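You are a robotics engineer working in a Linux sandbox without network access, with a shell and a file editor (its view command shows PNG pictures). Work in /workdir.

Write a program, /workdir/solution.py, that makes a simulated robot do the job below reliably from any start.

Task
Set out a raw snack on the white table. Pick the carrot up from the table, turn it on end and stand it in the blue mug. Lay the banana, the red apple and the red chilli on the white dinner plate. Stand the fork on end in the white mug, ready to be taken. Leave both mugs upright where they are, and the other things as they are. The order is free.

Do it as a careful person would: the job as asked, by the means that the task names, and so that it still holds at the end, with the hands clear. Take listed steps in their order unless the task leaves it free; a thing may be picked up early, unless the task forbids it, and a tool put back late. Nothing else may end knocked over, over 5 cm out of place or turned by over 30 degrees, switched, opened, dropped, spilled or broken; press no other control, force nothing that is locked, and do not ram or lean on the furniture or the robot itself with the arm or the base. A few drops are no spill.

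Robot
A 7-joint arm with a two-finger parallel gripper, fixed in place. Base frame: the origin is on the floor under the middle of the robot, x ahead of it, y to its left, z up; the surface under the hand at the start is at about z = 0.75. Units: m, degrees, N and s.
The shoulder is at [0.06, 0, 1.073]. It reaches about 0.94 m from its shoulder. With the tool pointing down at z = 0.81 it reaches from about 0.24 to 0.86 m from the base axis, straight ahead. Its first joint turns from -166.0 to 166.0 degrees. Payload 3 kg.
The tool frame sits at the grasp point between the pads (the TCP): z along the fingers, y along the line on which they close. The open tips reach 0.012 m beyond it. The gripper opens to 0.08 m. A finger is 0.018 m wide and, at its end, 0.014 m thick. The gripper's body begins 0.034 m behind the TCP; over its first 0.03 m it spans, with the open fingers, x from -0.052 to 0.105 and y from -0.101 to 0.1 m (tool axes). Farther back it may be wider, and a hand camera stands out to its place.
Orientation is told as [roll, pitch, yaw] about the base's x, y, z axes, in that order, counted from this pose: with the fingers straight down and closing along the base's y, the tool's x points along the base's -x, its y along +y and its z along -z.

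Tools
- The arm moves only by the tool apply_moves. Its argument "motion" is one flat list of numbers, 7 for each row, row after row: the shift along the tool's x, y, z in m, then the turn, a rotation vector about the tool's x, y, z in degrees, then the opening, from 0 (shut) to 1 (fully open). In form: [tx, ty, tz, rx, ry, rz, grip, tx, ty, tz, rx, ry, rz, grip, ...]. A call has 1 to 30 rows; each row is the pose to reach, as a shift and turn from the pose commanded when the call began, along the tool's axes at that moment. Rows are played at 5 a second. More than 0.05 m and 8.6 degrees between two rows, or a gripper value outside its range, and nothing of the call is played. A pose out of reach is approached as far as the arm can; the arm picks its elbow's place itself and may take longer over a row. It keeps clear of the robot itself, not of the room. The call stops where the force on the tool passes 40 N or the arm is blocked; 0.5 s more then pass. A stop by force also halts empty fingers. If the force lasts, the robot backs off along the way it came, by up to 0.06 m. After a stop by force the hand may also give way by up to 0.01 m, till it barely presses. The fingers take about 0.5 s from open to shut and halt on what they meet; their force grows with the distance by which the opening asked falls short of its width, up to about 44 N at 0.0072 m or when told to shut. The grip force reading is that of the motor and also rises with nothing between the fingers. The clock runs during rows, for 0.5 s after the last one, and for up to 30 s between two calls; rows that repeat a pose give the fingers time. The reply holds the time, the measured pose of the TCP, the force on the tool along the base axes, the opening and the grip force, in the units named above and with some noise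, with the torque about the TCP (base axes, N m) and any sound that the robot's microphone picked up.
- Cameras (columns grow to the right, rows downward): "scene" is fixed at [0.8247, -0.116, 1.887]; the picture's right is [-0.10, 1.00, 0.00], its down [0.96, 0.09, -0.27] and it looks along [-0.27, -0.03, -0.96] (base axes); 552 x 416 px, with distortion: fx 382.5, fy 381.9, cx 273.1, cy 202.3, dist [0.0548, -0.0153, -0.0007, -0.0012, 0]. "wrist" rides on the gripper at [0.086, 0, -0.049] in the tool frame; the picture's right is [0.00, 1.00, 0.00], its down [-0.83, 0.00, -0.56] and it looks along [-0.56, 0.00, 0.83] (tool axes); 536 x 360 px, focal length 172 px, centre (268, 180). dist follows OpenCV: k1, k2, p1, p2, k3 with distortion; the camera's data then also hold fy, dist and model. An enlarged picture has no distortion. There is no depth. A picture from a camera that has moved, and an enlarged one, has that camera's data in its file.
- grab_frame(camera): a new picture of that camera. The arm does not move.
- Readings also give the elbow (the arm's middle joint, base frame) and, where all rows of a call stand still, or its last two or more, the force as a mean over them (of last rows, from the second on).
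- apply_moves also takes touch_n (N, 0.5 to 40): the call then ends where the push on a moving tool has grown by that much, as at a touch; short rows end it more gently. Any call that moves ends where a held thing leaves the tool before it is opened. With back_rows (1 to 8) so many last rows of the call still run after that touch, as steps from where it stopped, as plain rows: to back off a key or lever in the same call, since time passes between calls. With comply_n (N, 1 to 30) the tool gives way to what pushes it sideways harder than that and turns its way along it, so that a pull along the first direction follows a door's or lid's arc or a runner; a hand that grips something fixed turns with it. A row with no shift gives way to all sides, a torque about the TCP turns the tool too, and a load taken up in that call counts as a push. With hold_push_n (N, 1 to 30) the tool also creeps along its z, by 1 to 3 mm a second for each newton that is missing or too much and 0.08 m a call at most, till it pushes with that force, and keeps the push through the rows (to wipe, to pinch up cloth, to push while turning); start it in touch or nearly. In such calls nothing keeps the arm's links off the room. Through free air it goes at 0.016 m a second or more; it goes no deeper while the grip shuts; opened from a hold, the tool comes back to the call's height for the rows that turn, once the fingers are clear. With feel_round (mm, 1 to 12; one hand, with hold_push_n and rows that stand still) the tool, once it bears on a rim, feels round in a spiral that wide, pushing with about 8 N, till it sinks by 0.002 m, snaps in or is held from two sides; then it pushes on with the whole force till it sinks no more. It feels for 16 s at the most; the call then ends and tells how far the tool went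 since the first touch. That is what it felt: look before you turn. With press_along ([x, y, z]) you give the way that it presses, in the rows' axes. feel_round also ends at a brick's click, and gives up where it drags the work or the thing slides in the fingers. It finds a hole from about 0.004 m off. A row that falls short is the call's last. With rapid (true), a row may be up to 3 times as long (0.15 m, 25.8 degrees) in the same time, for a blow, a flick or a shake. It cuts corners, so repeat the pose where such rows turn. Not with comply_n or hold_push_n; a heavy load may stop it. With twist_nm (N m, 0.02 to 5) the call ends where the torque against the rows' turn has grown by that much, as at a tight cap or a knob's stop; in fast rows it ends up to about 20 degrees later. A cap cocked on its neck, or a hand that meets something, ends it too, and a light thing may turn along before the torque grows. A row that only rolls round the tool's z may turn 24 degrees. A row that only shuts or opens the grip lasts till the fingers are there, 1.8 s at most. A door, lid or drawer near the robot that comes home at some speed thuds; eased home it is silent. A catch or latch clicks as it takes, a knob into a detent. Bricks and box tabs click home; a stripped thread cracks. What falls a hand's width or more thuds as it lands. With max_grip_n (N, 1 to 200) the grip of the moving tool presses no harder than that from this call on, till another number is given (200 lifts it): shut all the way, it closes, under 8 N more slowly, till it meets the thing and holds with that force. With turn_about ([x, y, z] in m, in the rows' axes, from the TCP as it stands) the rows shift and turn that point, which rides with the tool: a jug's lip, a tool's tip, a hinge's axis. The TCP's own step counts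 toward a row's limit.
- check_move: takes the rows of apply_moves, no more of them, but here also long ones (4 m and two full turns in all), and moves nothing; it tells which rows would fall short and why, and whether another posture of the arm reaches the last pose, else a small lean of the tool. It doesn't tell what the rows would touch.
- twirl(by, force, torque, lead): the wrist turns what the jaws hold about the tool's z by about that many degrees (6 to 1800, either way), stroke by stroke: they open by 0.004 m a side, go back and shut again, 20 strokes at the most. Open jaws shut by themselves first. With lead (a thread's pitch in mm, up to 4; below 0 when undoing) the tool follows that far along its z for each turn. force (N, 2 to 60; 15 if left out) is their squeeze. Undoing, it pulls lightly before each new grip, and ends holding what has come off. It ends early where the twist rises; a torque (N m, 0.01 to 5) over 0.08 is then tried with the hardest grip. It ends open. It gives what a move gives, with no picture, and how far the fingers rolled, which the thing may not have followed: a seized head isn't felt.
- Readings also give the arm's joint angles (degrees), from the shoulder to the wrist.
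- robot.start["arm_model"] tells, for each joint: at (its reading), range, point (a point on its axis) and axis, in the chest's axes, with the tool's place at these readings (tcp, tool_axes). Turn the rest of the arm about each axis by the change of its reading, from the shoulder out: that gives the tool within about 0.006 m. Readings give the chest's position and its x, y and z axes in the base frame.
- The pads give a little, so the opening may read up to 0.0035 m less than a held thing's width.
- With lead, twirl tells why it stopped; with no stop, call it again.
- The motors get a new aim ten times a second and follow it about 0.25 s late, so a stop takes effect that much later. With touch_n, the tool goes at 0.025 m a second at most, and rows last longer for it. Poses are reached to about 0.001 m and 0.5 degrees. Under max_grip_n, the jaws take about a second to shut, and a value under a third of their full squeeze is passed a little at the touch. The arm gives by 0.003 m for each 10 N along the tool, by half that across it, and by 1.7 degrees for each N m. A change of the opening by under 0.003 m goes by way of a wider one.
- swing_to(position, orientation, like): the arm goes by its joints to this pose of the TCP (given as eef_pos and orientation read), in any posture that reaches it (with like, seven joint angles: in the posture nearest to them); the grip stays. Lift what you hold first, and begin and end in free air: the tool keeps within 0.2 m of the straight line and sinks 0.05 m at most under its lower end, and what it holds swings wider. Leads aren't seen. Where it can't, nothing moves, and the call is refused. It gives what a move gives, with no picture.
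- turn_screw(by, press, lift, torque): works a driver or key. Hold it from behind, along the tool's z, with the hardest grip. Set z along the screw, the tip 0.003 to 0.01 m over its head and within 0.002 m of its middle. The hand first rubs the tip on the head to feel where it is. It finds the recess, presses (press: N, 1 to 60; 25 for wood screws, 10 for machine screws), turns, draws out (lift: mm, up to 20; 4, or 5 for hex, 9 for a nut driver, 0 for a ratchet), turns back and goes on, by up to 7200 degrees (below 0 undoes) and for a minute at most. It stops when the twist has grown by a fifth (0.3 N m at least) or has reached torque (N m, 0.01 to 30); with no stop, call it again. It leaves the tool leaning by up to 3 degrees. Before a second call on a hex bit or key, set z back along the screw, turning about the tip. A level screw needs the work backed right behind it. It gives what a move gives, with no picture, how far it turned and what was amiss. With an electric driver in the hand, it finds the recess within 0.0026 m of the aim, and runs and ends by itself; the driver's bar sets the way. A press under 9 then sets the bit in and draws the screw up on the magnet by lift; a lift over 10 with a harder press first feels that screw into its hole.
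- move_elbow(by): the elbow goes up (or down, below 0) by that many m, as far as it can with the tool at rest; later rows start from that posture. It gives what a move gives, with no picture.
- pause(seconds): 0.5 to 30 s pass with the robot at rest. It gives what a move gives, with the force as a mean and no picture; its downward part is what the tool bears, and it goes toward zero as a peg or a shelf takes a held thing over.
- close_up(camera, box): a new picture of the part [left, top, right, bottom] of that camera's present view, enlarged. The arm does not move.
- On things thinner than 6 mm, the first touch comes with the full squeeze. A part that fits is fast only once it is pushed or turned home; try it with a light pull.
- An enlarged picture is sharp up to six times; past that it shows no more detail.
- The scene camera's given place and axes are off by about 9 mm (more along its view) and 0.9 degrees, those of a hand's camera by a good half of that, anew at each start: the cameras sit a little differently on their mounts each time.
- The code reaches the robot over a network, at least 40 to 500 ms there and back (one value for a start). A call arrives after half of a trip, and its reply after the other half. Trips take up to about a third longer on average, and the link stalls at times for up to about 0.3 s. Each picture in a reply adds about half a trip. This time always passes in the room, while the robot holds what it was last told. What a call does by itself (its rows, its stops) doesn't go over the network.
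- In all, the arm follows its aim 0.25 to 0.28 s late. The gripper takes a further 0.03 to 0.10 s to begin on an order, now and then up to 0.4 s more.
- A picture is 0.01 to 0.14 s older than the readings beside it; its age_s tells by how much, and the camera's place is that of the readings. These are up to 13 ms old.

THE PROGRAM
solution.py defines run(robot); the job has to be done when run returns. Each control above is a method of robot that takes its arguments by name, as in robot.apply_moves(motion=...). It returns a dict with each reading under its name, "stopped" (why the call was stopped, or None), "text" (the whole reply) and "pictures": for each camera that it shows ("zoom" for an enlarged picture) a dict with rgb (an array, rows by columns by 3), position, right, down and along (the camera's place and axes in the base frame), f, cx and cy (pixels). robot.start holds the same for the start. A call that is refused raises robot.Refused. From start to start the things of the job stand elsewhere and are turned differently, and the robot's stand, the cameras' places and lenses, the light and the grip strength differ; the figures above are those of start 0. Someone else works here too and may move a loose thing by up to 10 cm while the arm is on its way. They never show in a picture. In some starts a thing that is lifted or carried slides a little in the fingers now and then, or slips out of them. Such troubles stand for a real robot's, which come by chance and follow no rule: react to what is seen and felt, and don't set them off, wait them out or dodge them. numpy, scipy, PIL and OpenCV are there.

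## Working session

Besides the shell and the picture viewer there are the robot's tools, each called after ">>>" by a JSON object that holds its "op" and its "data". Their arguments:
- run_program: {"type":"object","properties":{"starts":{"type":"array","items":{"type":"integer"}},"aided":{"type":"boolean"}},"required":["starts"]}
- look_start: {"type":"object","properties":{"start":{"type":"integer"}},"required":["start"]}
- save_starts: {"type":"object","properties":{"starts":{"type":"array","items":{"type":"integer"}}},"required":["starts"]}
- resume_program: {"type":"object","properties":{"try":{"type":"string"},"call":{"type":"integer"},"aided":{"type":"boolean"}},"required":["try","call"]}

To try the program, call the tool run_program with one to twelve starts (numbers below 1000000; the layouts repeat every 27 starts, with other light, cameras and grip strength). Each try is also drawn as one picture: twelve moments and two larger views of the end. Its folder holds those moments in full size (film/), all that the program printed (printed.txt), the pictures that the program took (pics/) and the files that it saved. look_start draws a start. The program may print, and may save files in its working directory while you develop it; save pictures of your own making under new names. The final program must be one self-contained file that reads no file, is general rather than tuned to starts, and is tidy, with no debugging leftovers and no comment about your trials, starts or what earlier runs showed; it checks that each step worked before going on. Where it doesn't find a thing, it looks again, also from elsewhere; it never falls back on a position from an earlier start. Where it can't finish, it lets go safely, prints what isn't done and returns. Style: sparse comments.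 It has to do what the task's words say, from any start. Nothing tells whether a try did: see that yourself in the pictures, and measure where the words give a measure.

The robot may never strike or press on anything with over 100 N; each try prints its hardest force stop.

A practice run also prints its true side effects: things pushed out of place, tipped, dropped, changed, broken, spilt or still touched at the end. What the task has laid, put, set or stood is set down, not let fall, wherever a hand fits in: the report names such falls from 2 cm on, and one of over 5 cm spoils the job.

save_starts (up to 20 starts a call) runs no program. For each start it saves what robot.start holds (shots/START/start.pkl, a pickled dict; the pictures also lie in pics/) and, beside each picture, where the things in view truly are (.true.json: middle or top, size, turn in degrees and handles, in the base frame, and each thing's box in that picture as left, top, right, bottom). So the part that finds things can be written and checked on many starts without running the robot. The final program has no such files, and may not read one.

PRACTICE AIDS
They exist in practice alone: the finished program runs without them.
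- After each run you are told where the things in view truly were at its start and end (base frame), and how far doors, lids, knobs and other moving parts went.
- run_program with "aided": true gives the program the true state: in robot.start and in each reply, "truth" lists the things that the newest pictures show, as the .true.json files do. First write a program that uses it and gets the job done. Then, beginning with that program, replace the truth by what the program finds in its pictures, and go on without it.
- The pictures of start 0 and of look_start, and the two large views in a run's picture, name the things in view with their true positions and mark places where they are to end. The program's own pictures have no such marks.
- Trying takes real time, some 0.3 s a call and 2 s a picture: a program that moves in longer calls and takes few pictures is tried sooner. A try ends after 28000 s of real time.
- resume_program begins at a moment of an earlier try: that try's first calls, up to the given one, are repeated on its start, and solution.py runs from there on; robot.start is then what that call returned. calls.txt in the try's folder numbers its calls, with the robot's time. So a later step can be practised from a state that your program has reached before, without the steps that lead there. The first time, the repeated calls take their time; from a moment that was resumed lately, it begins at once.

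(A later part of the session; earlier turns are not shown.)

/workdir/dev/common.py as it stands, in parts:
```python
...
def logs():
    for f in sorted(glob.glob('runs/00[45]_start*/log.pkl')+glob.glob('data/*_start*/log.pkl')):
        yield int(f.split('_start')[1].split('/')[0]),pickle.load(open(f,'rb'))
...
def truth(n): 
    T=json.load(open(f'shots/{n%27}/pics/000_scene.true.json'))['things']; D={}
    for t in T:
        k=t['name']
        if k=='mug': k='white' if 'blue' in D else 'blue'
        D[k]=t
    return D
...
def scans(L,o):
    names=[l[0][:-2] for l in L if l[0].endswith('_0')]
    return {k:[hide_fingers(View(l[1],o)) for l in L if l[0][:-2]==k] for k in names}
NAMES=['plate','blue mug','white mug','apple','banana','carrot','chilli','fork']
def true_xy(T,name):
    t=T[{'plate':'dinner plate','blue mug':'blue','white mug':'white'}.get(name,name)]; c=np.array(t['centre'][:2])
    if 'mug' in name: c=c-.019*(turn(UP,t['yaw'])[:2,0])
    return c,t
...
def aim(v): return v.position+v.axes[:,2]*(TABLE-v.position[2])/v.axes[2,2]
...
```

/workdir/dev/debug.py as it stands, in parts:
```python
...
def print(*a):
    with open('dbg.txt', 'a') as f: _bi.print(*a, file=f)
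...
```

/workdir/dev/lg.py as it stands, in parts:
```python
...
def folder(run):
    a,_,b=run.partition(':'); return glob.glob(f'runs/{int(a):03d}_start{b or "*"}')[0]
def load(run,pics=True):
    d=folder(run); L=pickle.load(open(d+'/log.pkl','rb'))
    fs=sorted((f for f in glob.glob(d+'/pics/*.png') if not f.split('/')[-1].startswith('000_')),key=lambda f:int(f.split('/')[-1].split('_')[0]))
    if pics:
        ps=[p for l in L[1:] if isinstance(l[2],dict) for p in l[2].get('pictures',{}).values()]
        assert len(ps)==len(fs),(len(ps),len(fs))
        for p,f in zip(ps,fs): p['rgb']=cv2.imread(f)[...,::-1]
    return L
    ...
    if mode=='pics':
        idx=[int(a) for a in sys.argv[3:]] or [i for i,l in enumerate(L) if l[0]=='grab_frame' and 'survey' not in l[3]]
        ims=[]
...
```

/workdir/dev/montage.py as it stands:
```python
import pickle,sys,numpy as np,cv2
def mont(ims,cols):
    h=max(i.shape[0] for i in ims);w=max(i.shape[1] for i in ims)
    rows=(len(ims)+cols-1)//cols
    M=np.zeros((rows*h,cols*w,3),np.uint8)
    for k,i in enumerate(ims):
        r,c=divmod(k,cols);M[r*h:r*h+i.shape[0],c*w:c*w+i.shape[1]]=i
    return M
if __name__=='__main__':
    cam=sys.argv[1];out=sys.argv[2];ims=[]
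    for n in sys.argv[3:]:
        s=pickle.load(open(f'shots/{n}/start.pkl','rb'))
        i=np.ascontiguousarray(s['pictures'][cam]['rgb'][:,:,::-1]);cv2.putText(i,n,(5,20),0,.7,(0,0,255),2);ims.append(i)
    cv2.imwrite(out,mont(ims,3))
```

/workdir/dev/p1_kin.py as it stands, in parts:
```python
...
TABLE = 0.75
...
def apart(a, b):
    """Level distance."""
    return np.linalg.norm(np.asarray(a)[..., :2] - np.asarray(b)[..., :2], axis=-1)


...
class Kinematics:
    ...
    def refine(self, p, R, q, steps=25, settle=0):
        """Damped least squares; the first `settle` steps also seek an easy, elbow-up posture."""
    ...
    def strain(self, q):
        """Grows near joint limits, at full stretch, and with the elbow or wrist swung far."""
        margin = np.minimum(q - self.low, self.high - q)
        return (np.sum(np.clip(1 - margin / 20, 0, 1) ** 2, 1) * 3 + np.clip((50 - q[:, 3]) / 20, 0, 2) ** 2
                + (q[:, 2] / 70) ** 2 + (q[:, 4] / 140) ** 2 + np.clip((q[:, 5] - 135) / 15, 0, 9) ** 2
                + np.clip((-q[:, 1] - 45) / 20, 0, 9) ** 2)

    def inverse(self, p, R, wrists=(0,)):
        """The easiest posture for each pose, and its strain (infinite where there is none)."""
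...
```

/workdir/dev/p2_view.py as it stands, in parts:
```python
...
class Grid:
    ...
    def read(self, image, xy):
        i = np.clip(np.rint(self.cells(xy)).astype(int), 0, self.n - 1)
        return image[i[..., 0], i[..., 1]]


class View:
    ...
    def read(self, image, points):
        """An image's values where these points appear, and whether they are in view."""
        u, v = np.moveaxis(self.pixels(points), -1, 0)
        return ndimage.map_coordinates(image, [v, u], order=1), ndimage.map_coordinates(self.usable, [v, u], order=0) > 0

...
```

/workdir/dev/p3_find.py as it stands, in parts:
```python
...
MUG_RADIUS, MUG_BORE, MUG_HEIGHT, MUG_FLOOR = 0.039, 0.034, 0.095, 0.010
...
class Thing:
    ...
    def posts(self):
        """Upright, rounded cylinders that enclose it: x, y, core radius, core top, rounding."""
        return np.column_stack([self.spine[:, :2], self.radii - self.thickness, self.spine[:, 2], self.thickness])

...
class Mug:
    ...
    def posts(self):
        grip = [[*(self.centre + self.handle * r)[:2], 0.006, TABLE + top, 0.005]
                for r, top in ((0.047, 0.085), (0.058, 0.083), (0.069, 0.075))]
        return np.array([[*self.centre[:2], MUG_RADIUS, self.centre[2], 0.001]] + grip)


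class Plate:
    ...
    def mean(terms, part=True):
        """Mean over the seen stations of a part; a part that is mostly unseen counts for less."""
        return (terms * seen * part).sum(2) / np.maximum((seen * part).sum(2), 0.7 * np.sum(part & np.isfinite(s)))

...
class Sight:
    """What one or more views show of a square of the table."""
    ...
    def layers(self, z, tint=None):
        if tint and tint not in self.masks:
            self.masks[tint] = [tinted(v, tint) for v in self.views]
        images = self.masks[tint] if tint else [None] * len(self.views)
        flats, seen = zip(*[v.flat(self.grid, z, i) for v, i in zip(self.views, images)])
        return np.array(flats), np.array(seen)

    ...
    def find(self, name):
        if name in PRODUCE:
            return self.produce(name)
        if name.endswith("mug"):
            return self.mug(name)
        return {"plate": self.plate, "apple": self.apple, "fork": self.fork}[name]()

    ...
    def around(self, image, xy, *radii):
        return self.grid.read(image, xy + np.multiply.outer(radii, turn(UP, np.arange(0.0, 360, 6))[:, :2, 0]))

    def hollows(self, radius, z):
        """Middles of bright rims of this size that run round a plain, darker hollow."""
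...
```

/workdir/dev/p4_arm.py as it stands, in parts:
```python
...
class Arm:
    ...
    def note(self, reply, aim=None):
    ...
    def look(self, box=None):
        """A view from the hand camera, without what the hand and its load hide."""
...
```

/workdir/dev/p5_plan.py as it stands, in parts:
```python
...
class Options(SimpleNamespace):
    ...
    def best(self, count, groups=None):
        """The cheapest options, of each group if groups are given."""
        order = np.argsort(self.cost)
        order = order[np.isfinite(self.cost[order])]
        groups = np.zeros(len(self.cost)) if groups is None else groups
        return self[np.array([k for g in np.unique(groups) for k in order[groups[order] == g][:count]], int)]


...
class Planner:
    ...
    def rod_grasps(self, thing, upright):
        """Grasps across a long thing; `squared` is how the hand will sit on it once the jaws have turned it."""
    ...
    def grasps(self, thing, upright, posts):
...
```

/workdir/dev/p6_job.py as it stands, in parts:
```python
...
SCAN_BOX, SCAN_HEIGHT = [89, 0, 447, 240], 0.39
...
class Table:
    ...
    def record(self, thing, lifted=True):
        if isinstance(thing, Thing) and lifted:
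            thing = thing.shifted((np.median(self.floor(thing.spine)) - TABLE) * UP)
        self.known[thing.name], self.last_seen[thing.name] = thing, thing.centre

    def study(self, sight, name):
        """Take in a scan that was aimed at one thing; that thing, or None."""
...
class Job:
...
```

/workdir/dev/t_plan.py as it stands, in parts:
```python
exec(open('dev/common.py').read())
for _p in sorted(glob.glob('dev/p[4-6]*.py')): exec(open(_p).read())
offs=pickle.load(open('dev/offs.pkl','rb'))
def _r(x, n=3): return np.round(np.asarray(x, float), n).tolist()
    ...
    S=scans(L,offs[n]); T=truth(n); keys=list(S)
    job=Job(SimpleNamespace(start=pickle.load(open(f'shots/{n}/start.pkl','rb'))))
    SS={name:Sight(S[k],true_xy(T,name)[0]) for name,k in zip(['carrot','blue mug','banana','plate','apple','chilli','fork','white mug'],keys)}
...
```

View /workdir/view/a.png

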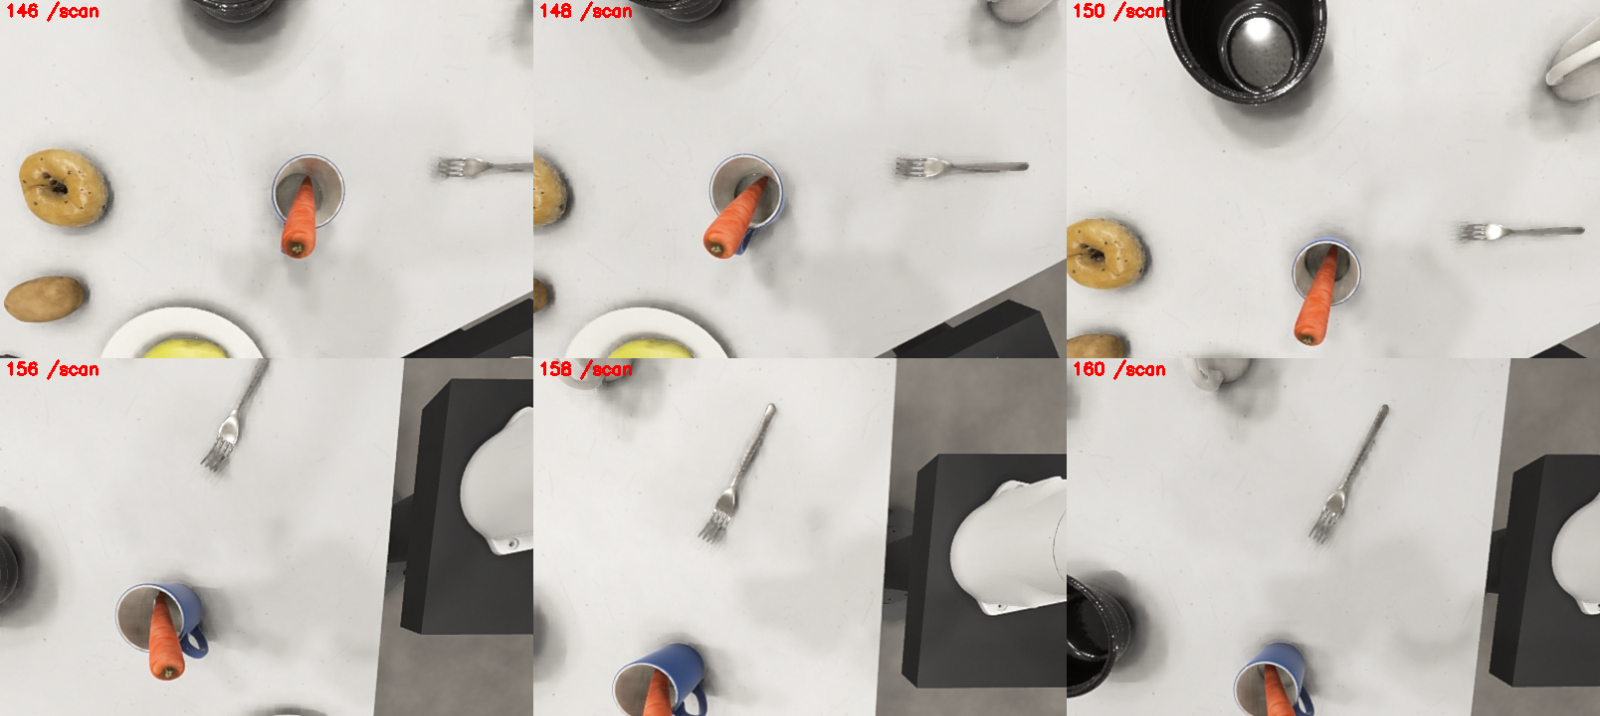

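```bash
cd /workdir && cat > dev/t_p20.py <<'E'
exec(open('dev/common.py').read())
for _p in sorted(glob.glob('dev/p[4-6]*.py')): exec(open(_p).read())
offs=pickle.load(open('dev/offs.pkl','rb'))
def _r(x, n=3): return np.round(np.asarray(x, float), n).tolist()
def _tilt(R): return round(float(np.degrees(np.arccos(-R[2, 2]))))
for n,L in logs():
    if n!=20: continue
    S=scans(L,offs[n]); T=truth(n); keys=list(S)
    job=Job(SimpleNamespace(start=pickle.load(open(f'shots/{n}/start.pkl','rb'))))
    SS={name:Sight(S[k],true_xy(T,name)[0]) for name,k in zip(['carrot','blue mug','banana','plate','apple','chilli','fork','white mug'],keys)}
    for name in NAMES: job.table.record(SS[name].find(name))
    for name in ('fork','white mug'): job.table.study(SS[name],name)
    t=job.table.known['fork']; P=job.planner; M=job.arm.model
    print(M.low,M.high,M.points)
    g=P.grasps(t,True,job.table.posts('fork','fork'))
    for k in range(len(g.cost)): print(_r(g.cost[k],1),g.group[k],_r(g.p[k]),np.int32(g.q[k]))
    o=P.rod_grasps(t,True); o=o.best(1,o.group)
    for w in (0,70,-70,140,-140):
        q,s=M.inverse(o.p,o.R,(w,)); print(w,[(int(a)%1000 if a>500 else int(a),round(b,1)) for a,b in zip(o.group,s) if np.isfinite(b)])
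    rng=np.random.default_rng(0)
    for k in range(len(o.cost)):
        q0=rng.uniform(M.low,M.high,(200,7)); q,ok=M.refine(np.tile(o.p[k],(200,1)),np.tile(o.R[k],(200,1,1)),q0,steps=50,settle=30)
        s=np.where(ok,M.strain(q),np.inf); print(o.group[k],_r(o.R[k][:,2],2),ok.sum(),round(s.min(),1),np.int32(q[s.argmin()]))
E
python3 dev/t_p20.py
```

```text
[-164.  -99. -164.    6. -164.  -33. -209.] [164.  99. 164. 174. 164. 179. 119.] [[ 6.0000e-02 -1.0000e-04  1.0730e+00]
 [ 6.0000e-02 -1.0000e-04  1.0730e+00]
 [ 3.0500e-02  7.1000e-02  1.3795e+00]
 [ 5.8700e-02 -3.8000e-03  1.3996e+00]
 [ 1.9310e-01 -3.5620e-01  1.2898e+00]
 [ 1.9310e-01 -3.5620e-01  1.2898e+00]
 [ 2.2470e-01 -4.3830e-01  1.1828e+00]]
121.3 -42.0 [0.152, -0.242, 0.771] [ -65   -2    5  154  -14   69 -179]
121.3 -42.0 [0.152, -0.242, 0.771] [ -65   -2    5  154  -14   69 -179]
76.6 -35.0 [0.13, -0.221, 0.771] [ -85  -10   13  161    2   64 -196]
76.6 -35.0 [0.13, -0.221, 0.771] [ -85  -10   13  161    2   64 -196]
22.4 -28.0 [0.13, -0.215, 0.767] [ -78  -17   11  168   -3   55 -190]
22.4 -28.0 [0.13, -0.215, 0.767] [ -78  -17   11  168   -3   55 -190]
7.6 -21.0 [0.139, -0.225, 0.768] [ -77  -20   13  171   -5   48 -187]
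7.6 -21.0 [0.139, -0.225, 0.768] [ -77  -20   13  171   -5   48 -187]
3.0 180021.0 [0.142, -0.232, 0.766] [-73 -18   6 169  -3  49 -10]
3.0 180021.0 [0.142, -0.232, 0.766] [-73 -18   6 169  -3  49 -10]
2.3 180028.0 [0.143, -0.233, 0.767] [-70 -13   3 164  -6  55  -7]
2.3 180028.0 [0.143, -0.233, 0.767] [-70 -13   3 164  -6  55  -7]
2.1 180035.0 [0.143, -0.234, 0.767] [-67  -7   1 159  -7  62  -6]
2.1 180035.0 [0.143, -0.234, 0.767] [-67  -7   1 159  -7  62  -6]
2.3 180042.0 [0.144, -0.235, 0.767] [-66  -2   0 154  -7  69  -5]
2.3 180042.0 [0.144, -0.235, 0.767] [-66  -2   0 154  -7  69  -5]
0 [(-42, np.float64(0.0)), (-35, np.float64(0.1)), (-28, np.float64(0.6)), (-21, np.float64(1.6)), (21, np.float64(1.6)), (28, np.float64(0.6)), (35, np.float64(0.1)), (42, np.float64(0.0))]
70 [(-42, np.float64(0.0)), (-35, np.float64(0.1)), (-28, np.float64(0.6)), (-21, np.float64(1.6)), (0, np.float64(1.3)), (7, np.float64(1.5)), (14, np.float64(2.6)), (21, np.float64(4.6)), (28, np.float64(5.6)), (972, np.float64(5.6)), (979, np.float64(4.5)), (986, np.float64(2.5)), (993, np.float64(1.5)), (21, np.float64(1.6)), (28, np.float64(0.6)), (35, np.float64(0.1)), (42, np.float64(0.0))]
-70 [(-42, np.float64(0.0)), (-35, np.float64(0.1)), (-28, np.float64(0.6)), (-21, np.float64(1.6)), (-14, np.float64(2.5)), (0, np.float64(1.3)), (21, np.float64(1.6)), (28, np.float64(0.6)), (35, np.float64(0.1)), (42, np.float64(0.0))]
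140 [(-42, np.float64(0.0)), (-7, np.float64(4.9)), (0, np.float64(1.3)), (7, np.float64(1.5)), (14, np.float64(2.6)), (21, np.float64(4.7)), (28, np.float64(5.6)), (972, np.float64(5.6)), (979, np.float64(4.6)), (986, np.float64(2.6)), (993, np.float64(1.5)), (0, np.float64(1.4)), (21, np.float64(1.6)), (28, np.float64(0.6)), (35, np.float64(0.1)), (42, np.float64(0.0))]
-140 [(-42, np.float64(0.0)), (-35, np.float64(0.1)), (-28, np.float64(0.6)), (-21, np.float64(1.6)), (-7, np.float64(2.6)), (0, np.float64(1.3)), (7, np.float64(1.5)), (14, np.float64(3.3)), (979, np.float64(7.3)), (986, np.float64(2.7)), (993, np.float64(1.7)), (0, np.float64(1.4)), (21, np.float64(1.6)), (28, np.float64(0.6)), (35, np.float64(0.1)), (42, np.float64(0.0))]
-42.0 [-0.39, 0.55, -0.74] 84 0.0 [ -68   18    1  152  -10   50 -181]
-35.0 [-0.33, 0.47, -0.82] 91 0.1 [ -67   14    0  157  -10   42 -182]
-28.0 [-0.27, 0.38, -0.88] 93 0.6 [ -74   11    4  162  -13   33 -180]
-21.0 [-0.21, 0.29, -0.93] 103 1.5 [ -87    9   14  168  -22   24 -176]
-14.0 [-0.14, 0.2, -0.97] 94 2.2 [-127   14   42  169  -53   20 -156]
-7.0 [-0.07, 0.1, -0.99] 102 1.3 [-84  25  25 150 139 -17  33]
0.0 [0.0, 0.0, -1.0] 114 1.0 [-71  18  14 157 132  -6  44]
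7.0 [0.07, -0.1, -0.99] 92 1.4 [-48  15  -8 161 141   4  36]
14.0 [0.14, -0.2, -0.97] 101 2.3 [-31  13 -27 164 148  13  28]
21.0 [0.21, -0.29, -0.93] 69 4.0 [-24  12 -37 168 154  21  20]
28.0 [0.27, -0.38, -0.88] 62 5.3 [-20  11 -42 171 157  30  15]
35.0 [0.33, -0.47, -0.82] 0 inf [-162   37   56  171 -162   27  -68]
42.0 [0.39, -0.55, -0.74] 1 16.4 [ -50  -79 -160  171 -161   30 -176]
179958.0 [0.39, -0.55, -0.74] 0 inf [-162   71   28  172  -13  -31  -91]
179965.0 [0.33, -0.47, -0.82] 0 inf [  10   22  -63  172  159   45 -150]
179972.0 [0.27, -0.38, -0.88] 52 5.3 [ -20   11  -43  171  157   30 -163]
179979.0 [0.21, -0.29, -0.93] 53 3.9 [ -16   13  -43  169  153   22 -155]
179986.0 [0.14, -0.2, -0.97] 58 2.4 [ -35   13  -24  164  149   12 -153]
179993.0 [0.07, -0.1, -0.99] 55 1.5 [ -44   15  -11  161  139    4 -139]
180000.0 [0.0, 0.0, -1.0] 82 1.1 [ -65   17   12  161  118   -4 -117]
180007.0 [-0.07, 0.1, -0.99] 82 1.3 [ -85   25   25  150  139  -17 -146]
180014.0 [-0.14, 0.2, -0.97] 78 2.2 [-126   14   42  169  -52   20   23]
180021.0 [-0.21, 0.29, -0.93] 94 1.5 [-90   9  16 167 -23  24   4]
180028.0 [-0.27, 0.38, -0.88] 101 0.6 [-72  11   3 162 -13  33  -1]
180035.0 [-0.33, 0.47, -0.82] 100 0.1 [-68  14   0 157 -11  42  -2]
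180042.0 [-0.39, 0.55, -0.74] 95 0.0 [-64  18  -1 152  -9  50  -2]
```

```bash
cd /workdir && python3 - <<'E'
import sys; sys.path.insert(0,'dev')
from lg import *
ims=[]
for run in ('9:1','9:3','9:9','9:15'):
    L=load(run)
    for i,l in enumerate(L):
        if l[0]=='grab_frame' and l[3].endswith('stand'):
            for j in (i-3,i):
                im=np.ascontiguousarray(L[j][2]['pictures']['wrist']['rgb'][...,::-1]); cv2.putText(im,f'{run} {j} {L[j][3]}',(5,16),0,.55,(0,0,255),2); ims.append(im)
M=mont(ims,4); s=min(1,1700/M.shape[1]); cv2.imwrite('view/a.png',cv2.resize(M,None,fx=s,fy=s,interpolation=cv2.INTER_AREA))
E
```

```text
(no output)
```

View /workdir/view/a.png

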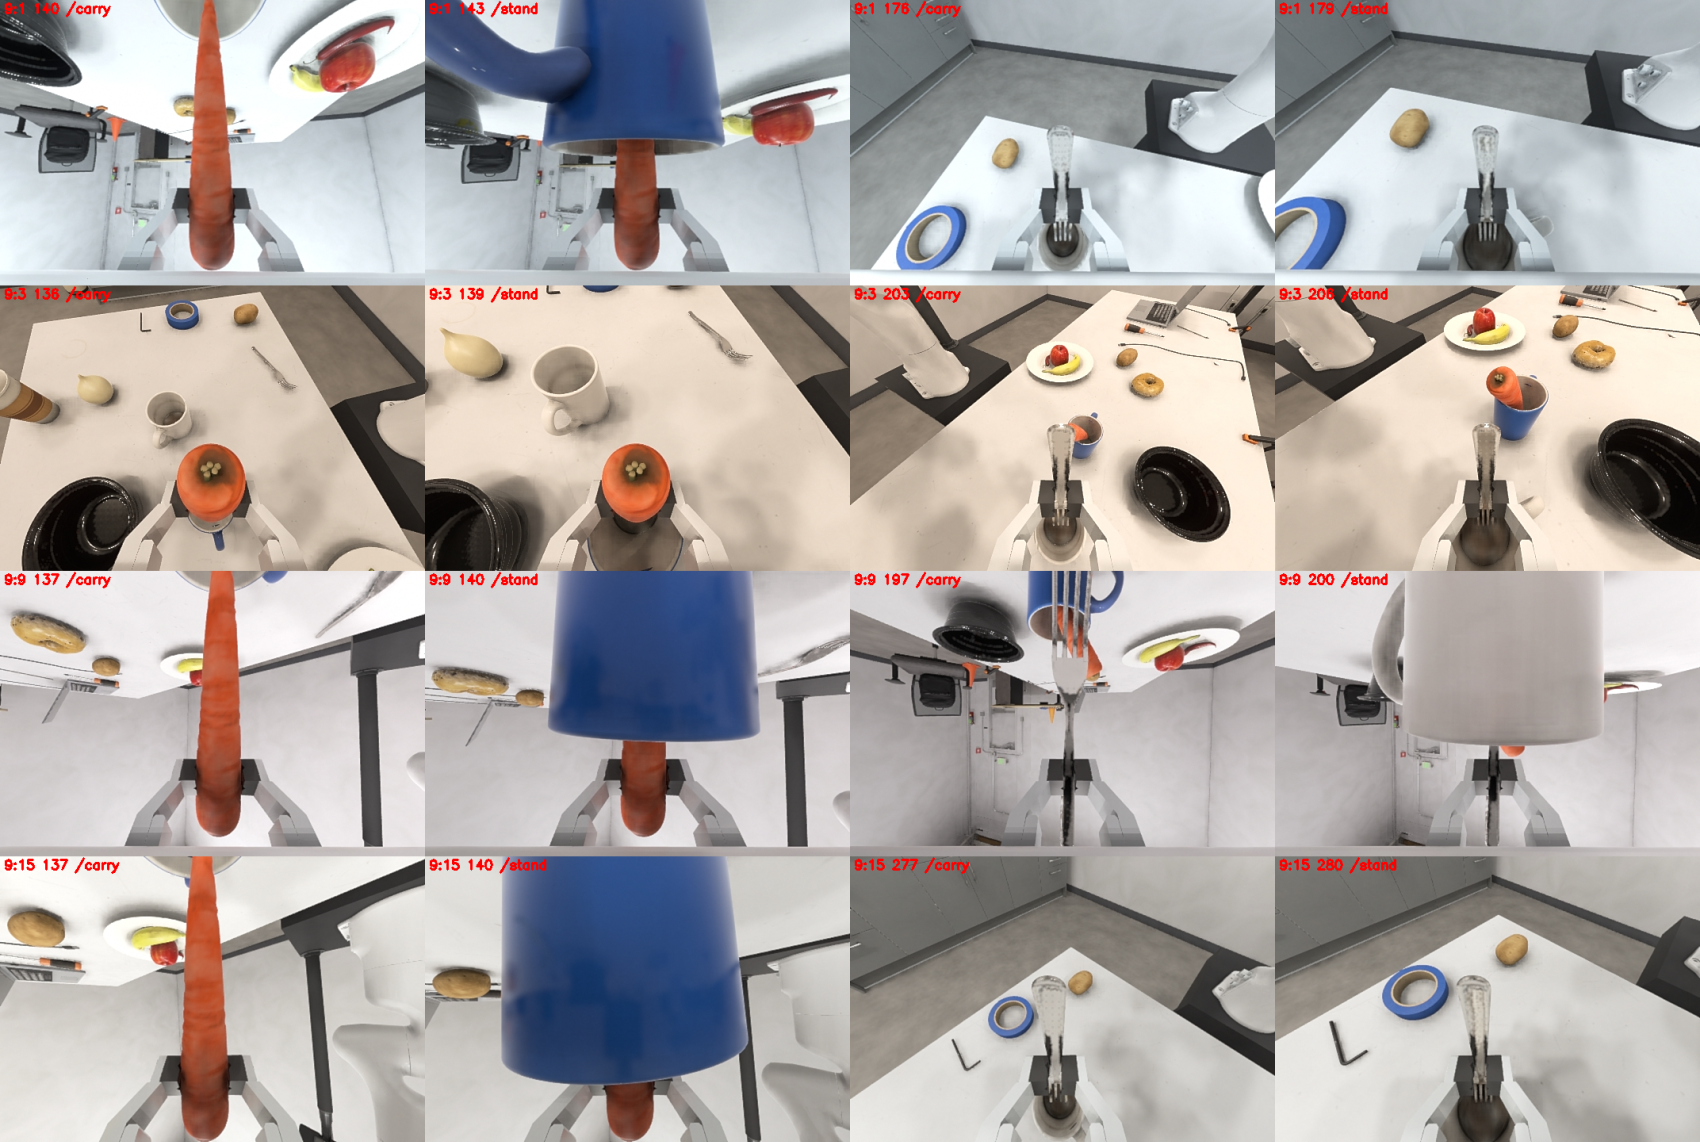

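```bash
cd /workdir && cat > dev/rp.py <<'E'
exec(open('dev/common.py').read())
for _p in sorted(glob.glob('dev/p[4-6]*.py')): exec(open(_p).read())
import re, lg
def _r(x, n=3): return np.round(np.asarray(x, float), n).tolist()
def _tilt(R): return round(float(np.degrees(np.arccos(-R[2, 2]))))
class Replay:
    Refused=Exception
    def __init__(s,L): s.L=L; s.start=L[0][2]; s.i=0
    def close_up(s,**k): return s.L[s.i][2]
    grab_frame=close_up
class Run:
    def __init__(s,run):
        s.L=lg.load(run); s.dbg=open(lg.folder(run)+'/dbg.txt').read(); s.name=run
        s.rob=Replay(s.L); s.job=Job(s.rob); s.arm=s.job.arm
        s.arm.camera_offset=np.array(eval(re.search(r'survey \((\[.*?\])',s.dbg).group(1)))/1000
    def view(s,i):
        s.rob.i=i; j=i
        while 'grip_width' not in s.L[j][2]: j-=1
        s.arm.note(s.L[j][2]); return s.arm.look(SCAN_BOX if s.L[i][0]=='close_up' else None)
    def scan(s,i):
        vs=[s.view(j) for j in (i-4,i-2,i)]; c=[]
        for v in vs: c.append(aim(v))
        return Sight(vs,np.mean(c,0))
    def studies(s):
        for m in re.finditer(r"\[(\d+)\].* study \('([a-z ]+)', (None|\[.*?\])",s.dbg): yield int(m.group(1)),m.group(2),eval(m.group(3))
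    def truth(s,i,name):
        return [t for t in s.L[i][2].get('truth',[]) if name in t['name']]
def runs(*ns):
    for n in ns:
        for d in sorted(glob.glob(f'runs/{n:03d}_start*')): yield Run(f"{n}:{d.split('start')[1]}")
E
cat > dev/t_mug.py <<'E'
exec(open('dev/rp.py').read())
for r in runs(*map(int,sys.argv[1:])):
    out=[]
    for i,name,c in r.studies():
        if 'mug' not in name: continue
        S=r.scan(i); z=TABLE+MUG_HEIGHT
        for xy in S.hollows(MUG_RADIUS-.0025,z):
            T=[t for t in r.truth(i,'mug')]
            flats,seen=S.layers(z-.004,'blue')
            f=[S.around(f,xy,.039,.0405,.042,.0435,.045).max(0).mean() for f in flats]
            out.append(f"{i}{name[0]}{int(apart(xy,S.grid.centre)*100)}:{max(f):.2f}/{np.mean(f):.2f}")
    print(r.name,' '.join(out[:22]))
E
python3 dev/t_mug.py 9
```

```text
9:1 18w7:0.00/0.00 24b7:0.25/0.22 123b7:0.28/0.22 153b7:0.24/0.17 159w7:0.00/0.00 189w7:0.00/0.00 201b7:0.24/0.17 207w7:0.00/0.00
9:15 18w8:0.00/0.00 24b7:0.18/0.15 120b7:0.19/0.15 150b7:0.11/0.06 160b13:0.43/0.40 166b7:0.12/0.07 178b25:0.35/0.30 184b7:0.13/0.07 196b7:0.12/0.08 202b25:0.00/0.00 214b15:0.00/0.00 238w7:0.00/0.00 260w7:0.00/0.00 290w7:0.00/0.00 302b7:0.14/0.09 312b13:0.43/0.40 318b7:0.13/0.08 324b12:0.48/0.39 330b7:0.08/0.05 336b25:0.35/0.30 342b7:0.09/0.06 354b7:0.10/0.06
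9:3 16w7:0.00/0.00 16w14:0.50/0.40 22b20:0.00/0.00 22b7:0.20/0.13 119b7:0.18/0.15 119b25:0.00/0.00 149b7:0.14/0.10 149b25:0.00/0.00 155w7:0.00/0.00 179w7:0.00/0.00 179w14:0.49/0.34 216w7:0.00/0.00 228b7:0.16/0.11 234w7:0.00/0.00 234w24:0.34/0.27
9:9 18w8:0.00/0.00 18w15:0.43/0.29 24b11:0.00/0.00 24b7:0.13/0.11 120b11:0.00/0.00 120b7:0.14/0.12 150b7:0.00/0.00 150b7:0.11/0.10 156w7:0.00/0.00 156w15:0.42/0.29 180w7:0.00/0.00 180w12:0.40/0.28 210w7:0.00/0.00 210w15:0.37/0.26 222b7:0.00/0.00 222b7:0.12/0.09 228w7:0.00/0.00 228w15:0.34/0.25
```

```bash
cd /workdir && cat > dev/t_mug.py <<'E'
exec(open('dev/rp.py').read())
def meas(S,xy):
    flats,seen=S.layers(TABLE+MUG_HEIGHT-.004)
    out=[]
    for f in flats:
        r,g,b=np.moveaxis(S.around(f,xy,*np.arange(.038,.0461,.001)),-1,0)
        bl=((b-r)/(b+r+.1)).max(0)
        out.append(np.percentile(bl,[50,80]))
    return np.max(out,0)
res={'b':[],'w':[]}
def do(S,blue,white,tag):
    for xy in S.hollows(MUG_RADIUS-.0025,TABLE+MUG_HEIGHT):
        k='b' if apart(xy,blue)<.02 else 'w' if apart(xy,white)<.02 else None
        if k: res[k].append((*np.round(meas(S,xy),2).tolist(),tag))
        else: print('other hollow',tag,_r(xy),meas(S,xy))
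for r in runs(*map(int,sys.argv[1:])):
    T=truth(int(r.name.split(':')[1]))
    for i,name,c in r.studies():
        if 'mug' in name: do(r.scan(i),true_xy(T,'blue mug')[0],true_xy(T,'white mug')[0],f'{r.name}/{i}')
offs=pickle.load(open('dev/offs.pkl','rb'))
for n,L in logs():
    S=scans(L,offs[n]); T=truth(n); keys=list(S)
    for name,k in zip(['carrot','blue mug','banana','plate','apple','chilli','fork','white mug'],keys):
        if 'mug' in name: do(Sight(S[k],true_xy(T,name)[0]),true_xy(T,'blue mug')[0],true_xy(T,'white mug')[0],f'{n}{name}')
for j in (0,1): print(sorted(res['b'],key=lambda x:x[j])[:8]); print(sorted(res['w'],key=lambda x:-x[j])[:8])
E
python3 dev/t_mug.py 9
```

```text
[(0.03, 0.33, '9:15/178'), (0.03, 0.34, '9:15/336'), (0.04, 0.11, '9:15/184'), (0.04, 0.1, '9:15/196'), (0.04, 0.1, '9:15/330'), (0.04, 0.11, '9:15/342'), (0.04, 0.11, '9:15/354'), (0.05, 0.1, '9:15/150')]
[(0.02, 0.04, '9:1/189'), (0.02, 0.03, '9:3/216'), (0.02, 0.03, '9:3/234'), (0.01, 0.02, '9:1/18'), (0.01, 0.01, '9:1/159'), (0.01, 0.02, '9:1/207'), (0.01, 0.01, '9:3/16'), (0.01, 0.02, '9:3/22')]
[(0.05, 0.1, '9:15/150'), (0.04, 0.1, '9:15/196'), (0.04, 0.1, '9:15/330'), (0.05, 0.1, '9:9/222'), (0.04, 0.11, '9:15/184'), (0.05, 0.11, '9:15/302'), (0.04, 0.11, '9:15/342'), (0.04, 0.11, '9:15/354')]
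[(0.02, 0.04, '9:1/189'), (0.02, 0.03, '9:3/216'), (0.02, 0.03, '9:3/234'), (0.01, 0.02, '9:1/18'), (0.01, 0.02, '9:1/207'), (0.01, 0.02, '9:3/22'), (-0.01, 0.02, '9:3/119'), (0.01, 0.02, '9:3/155')]
```

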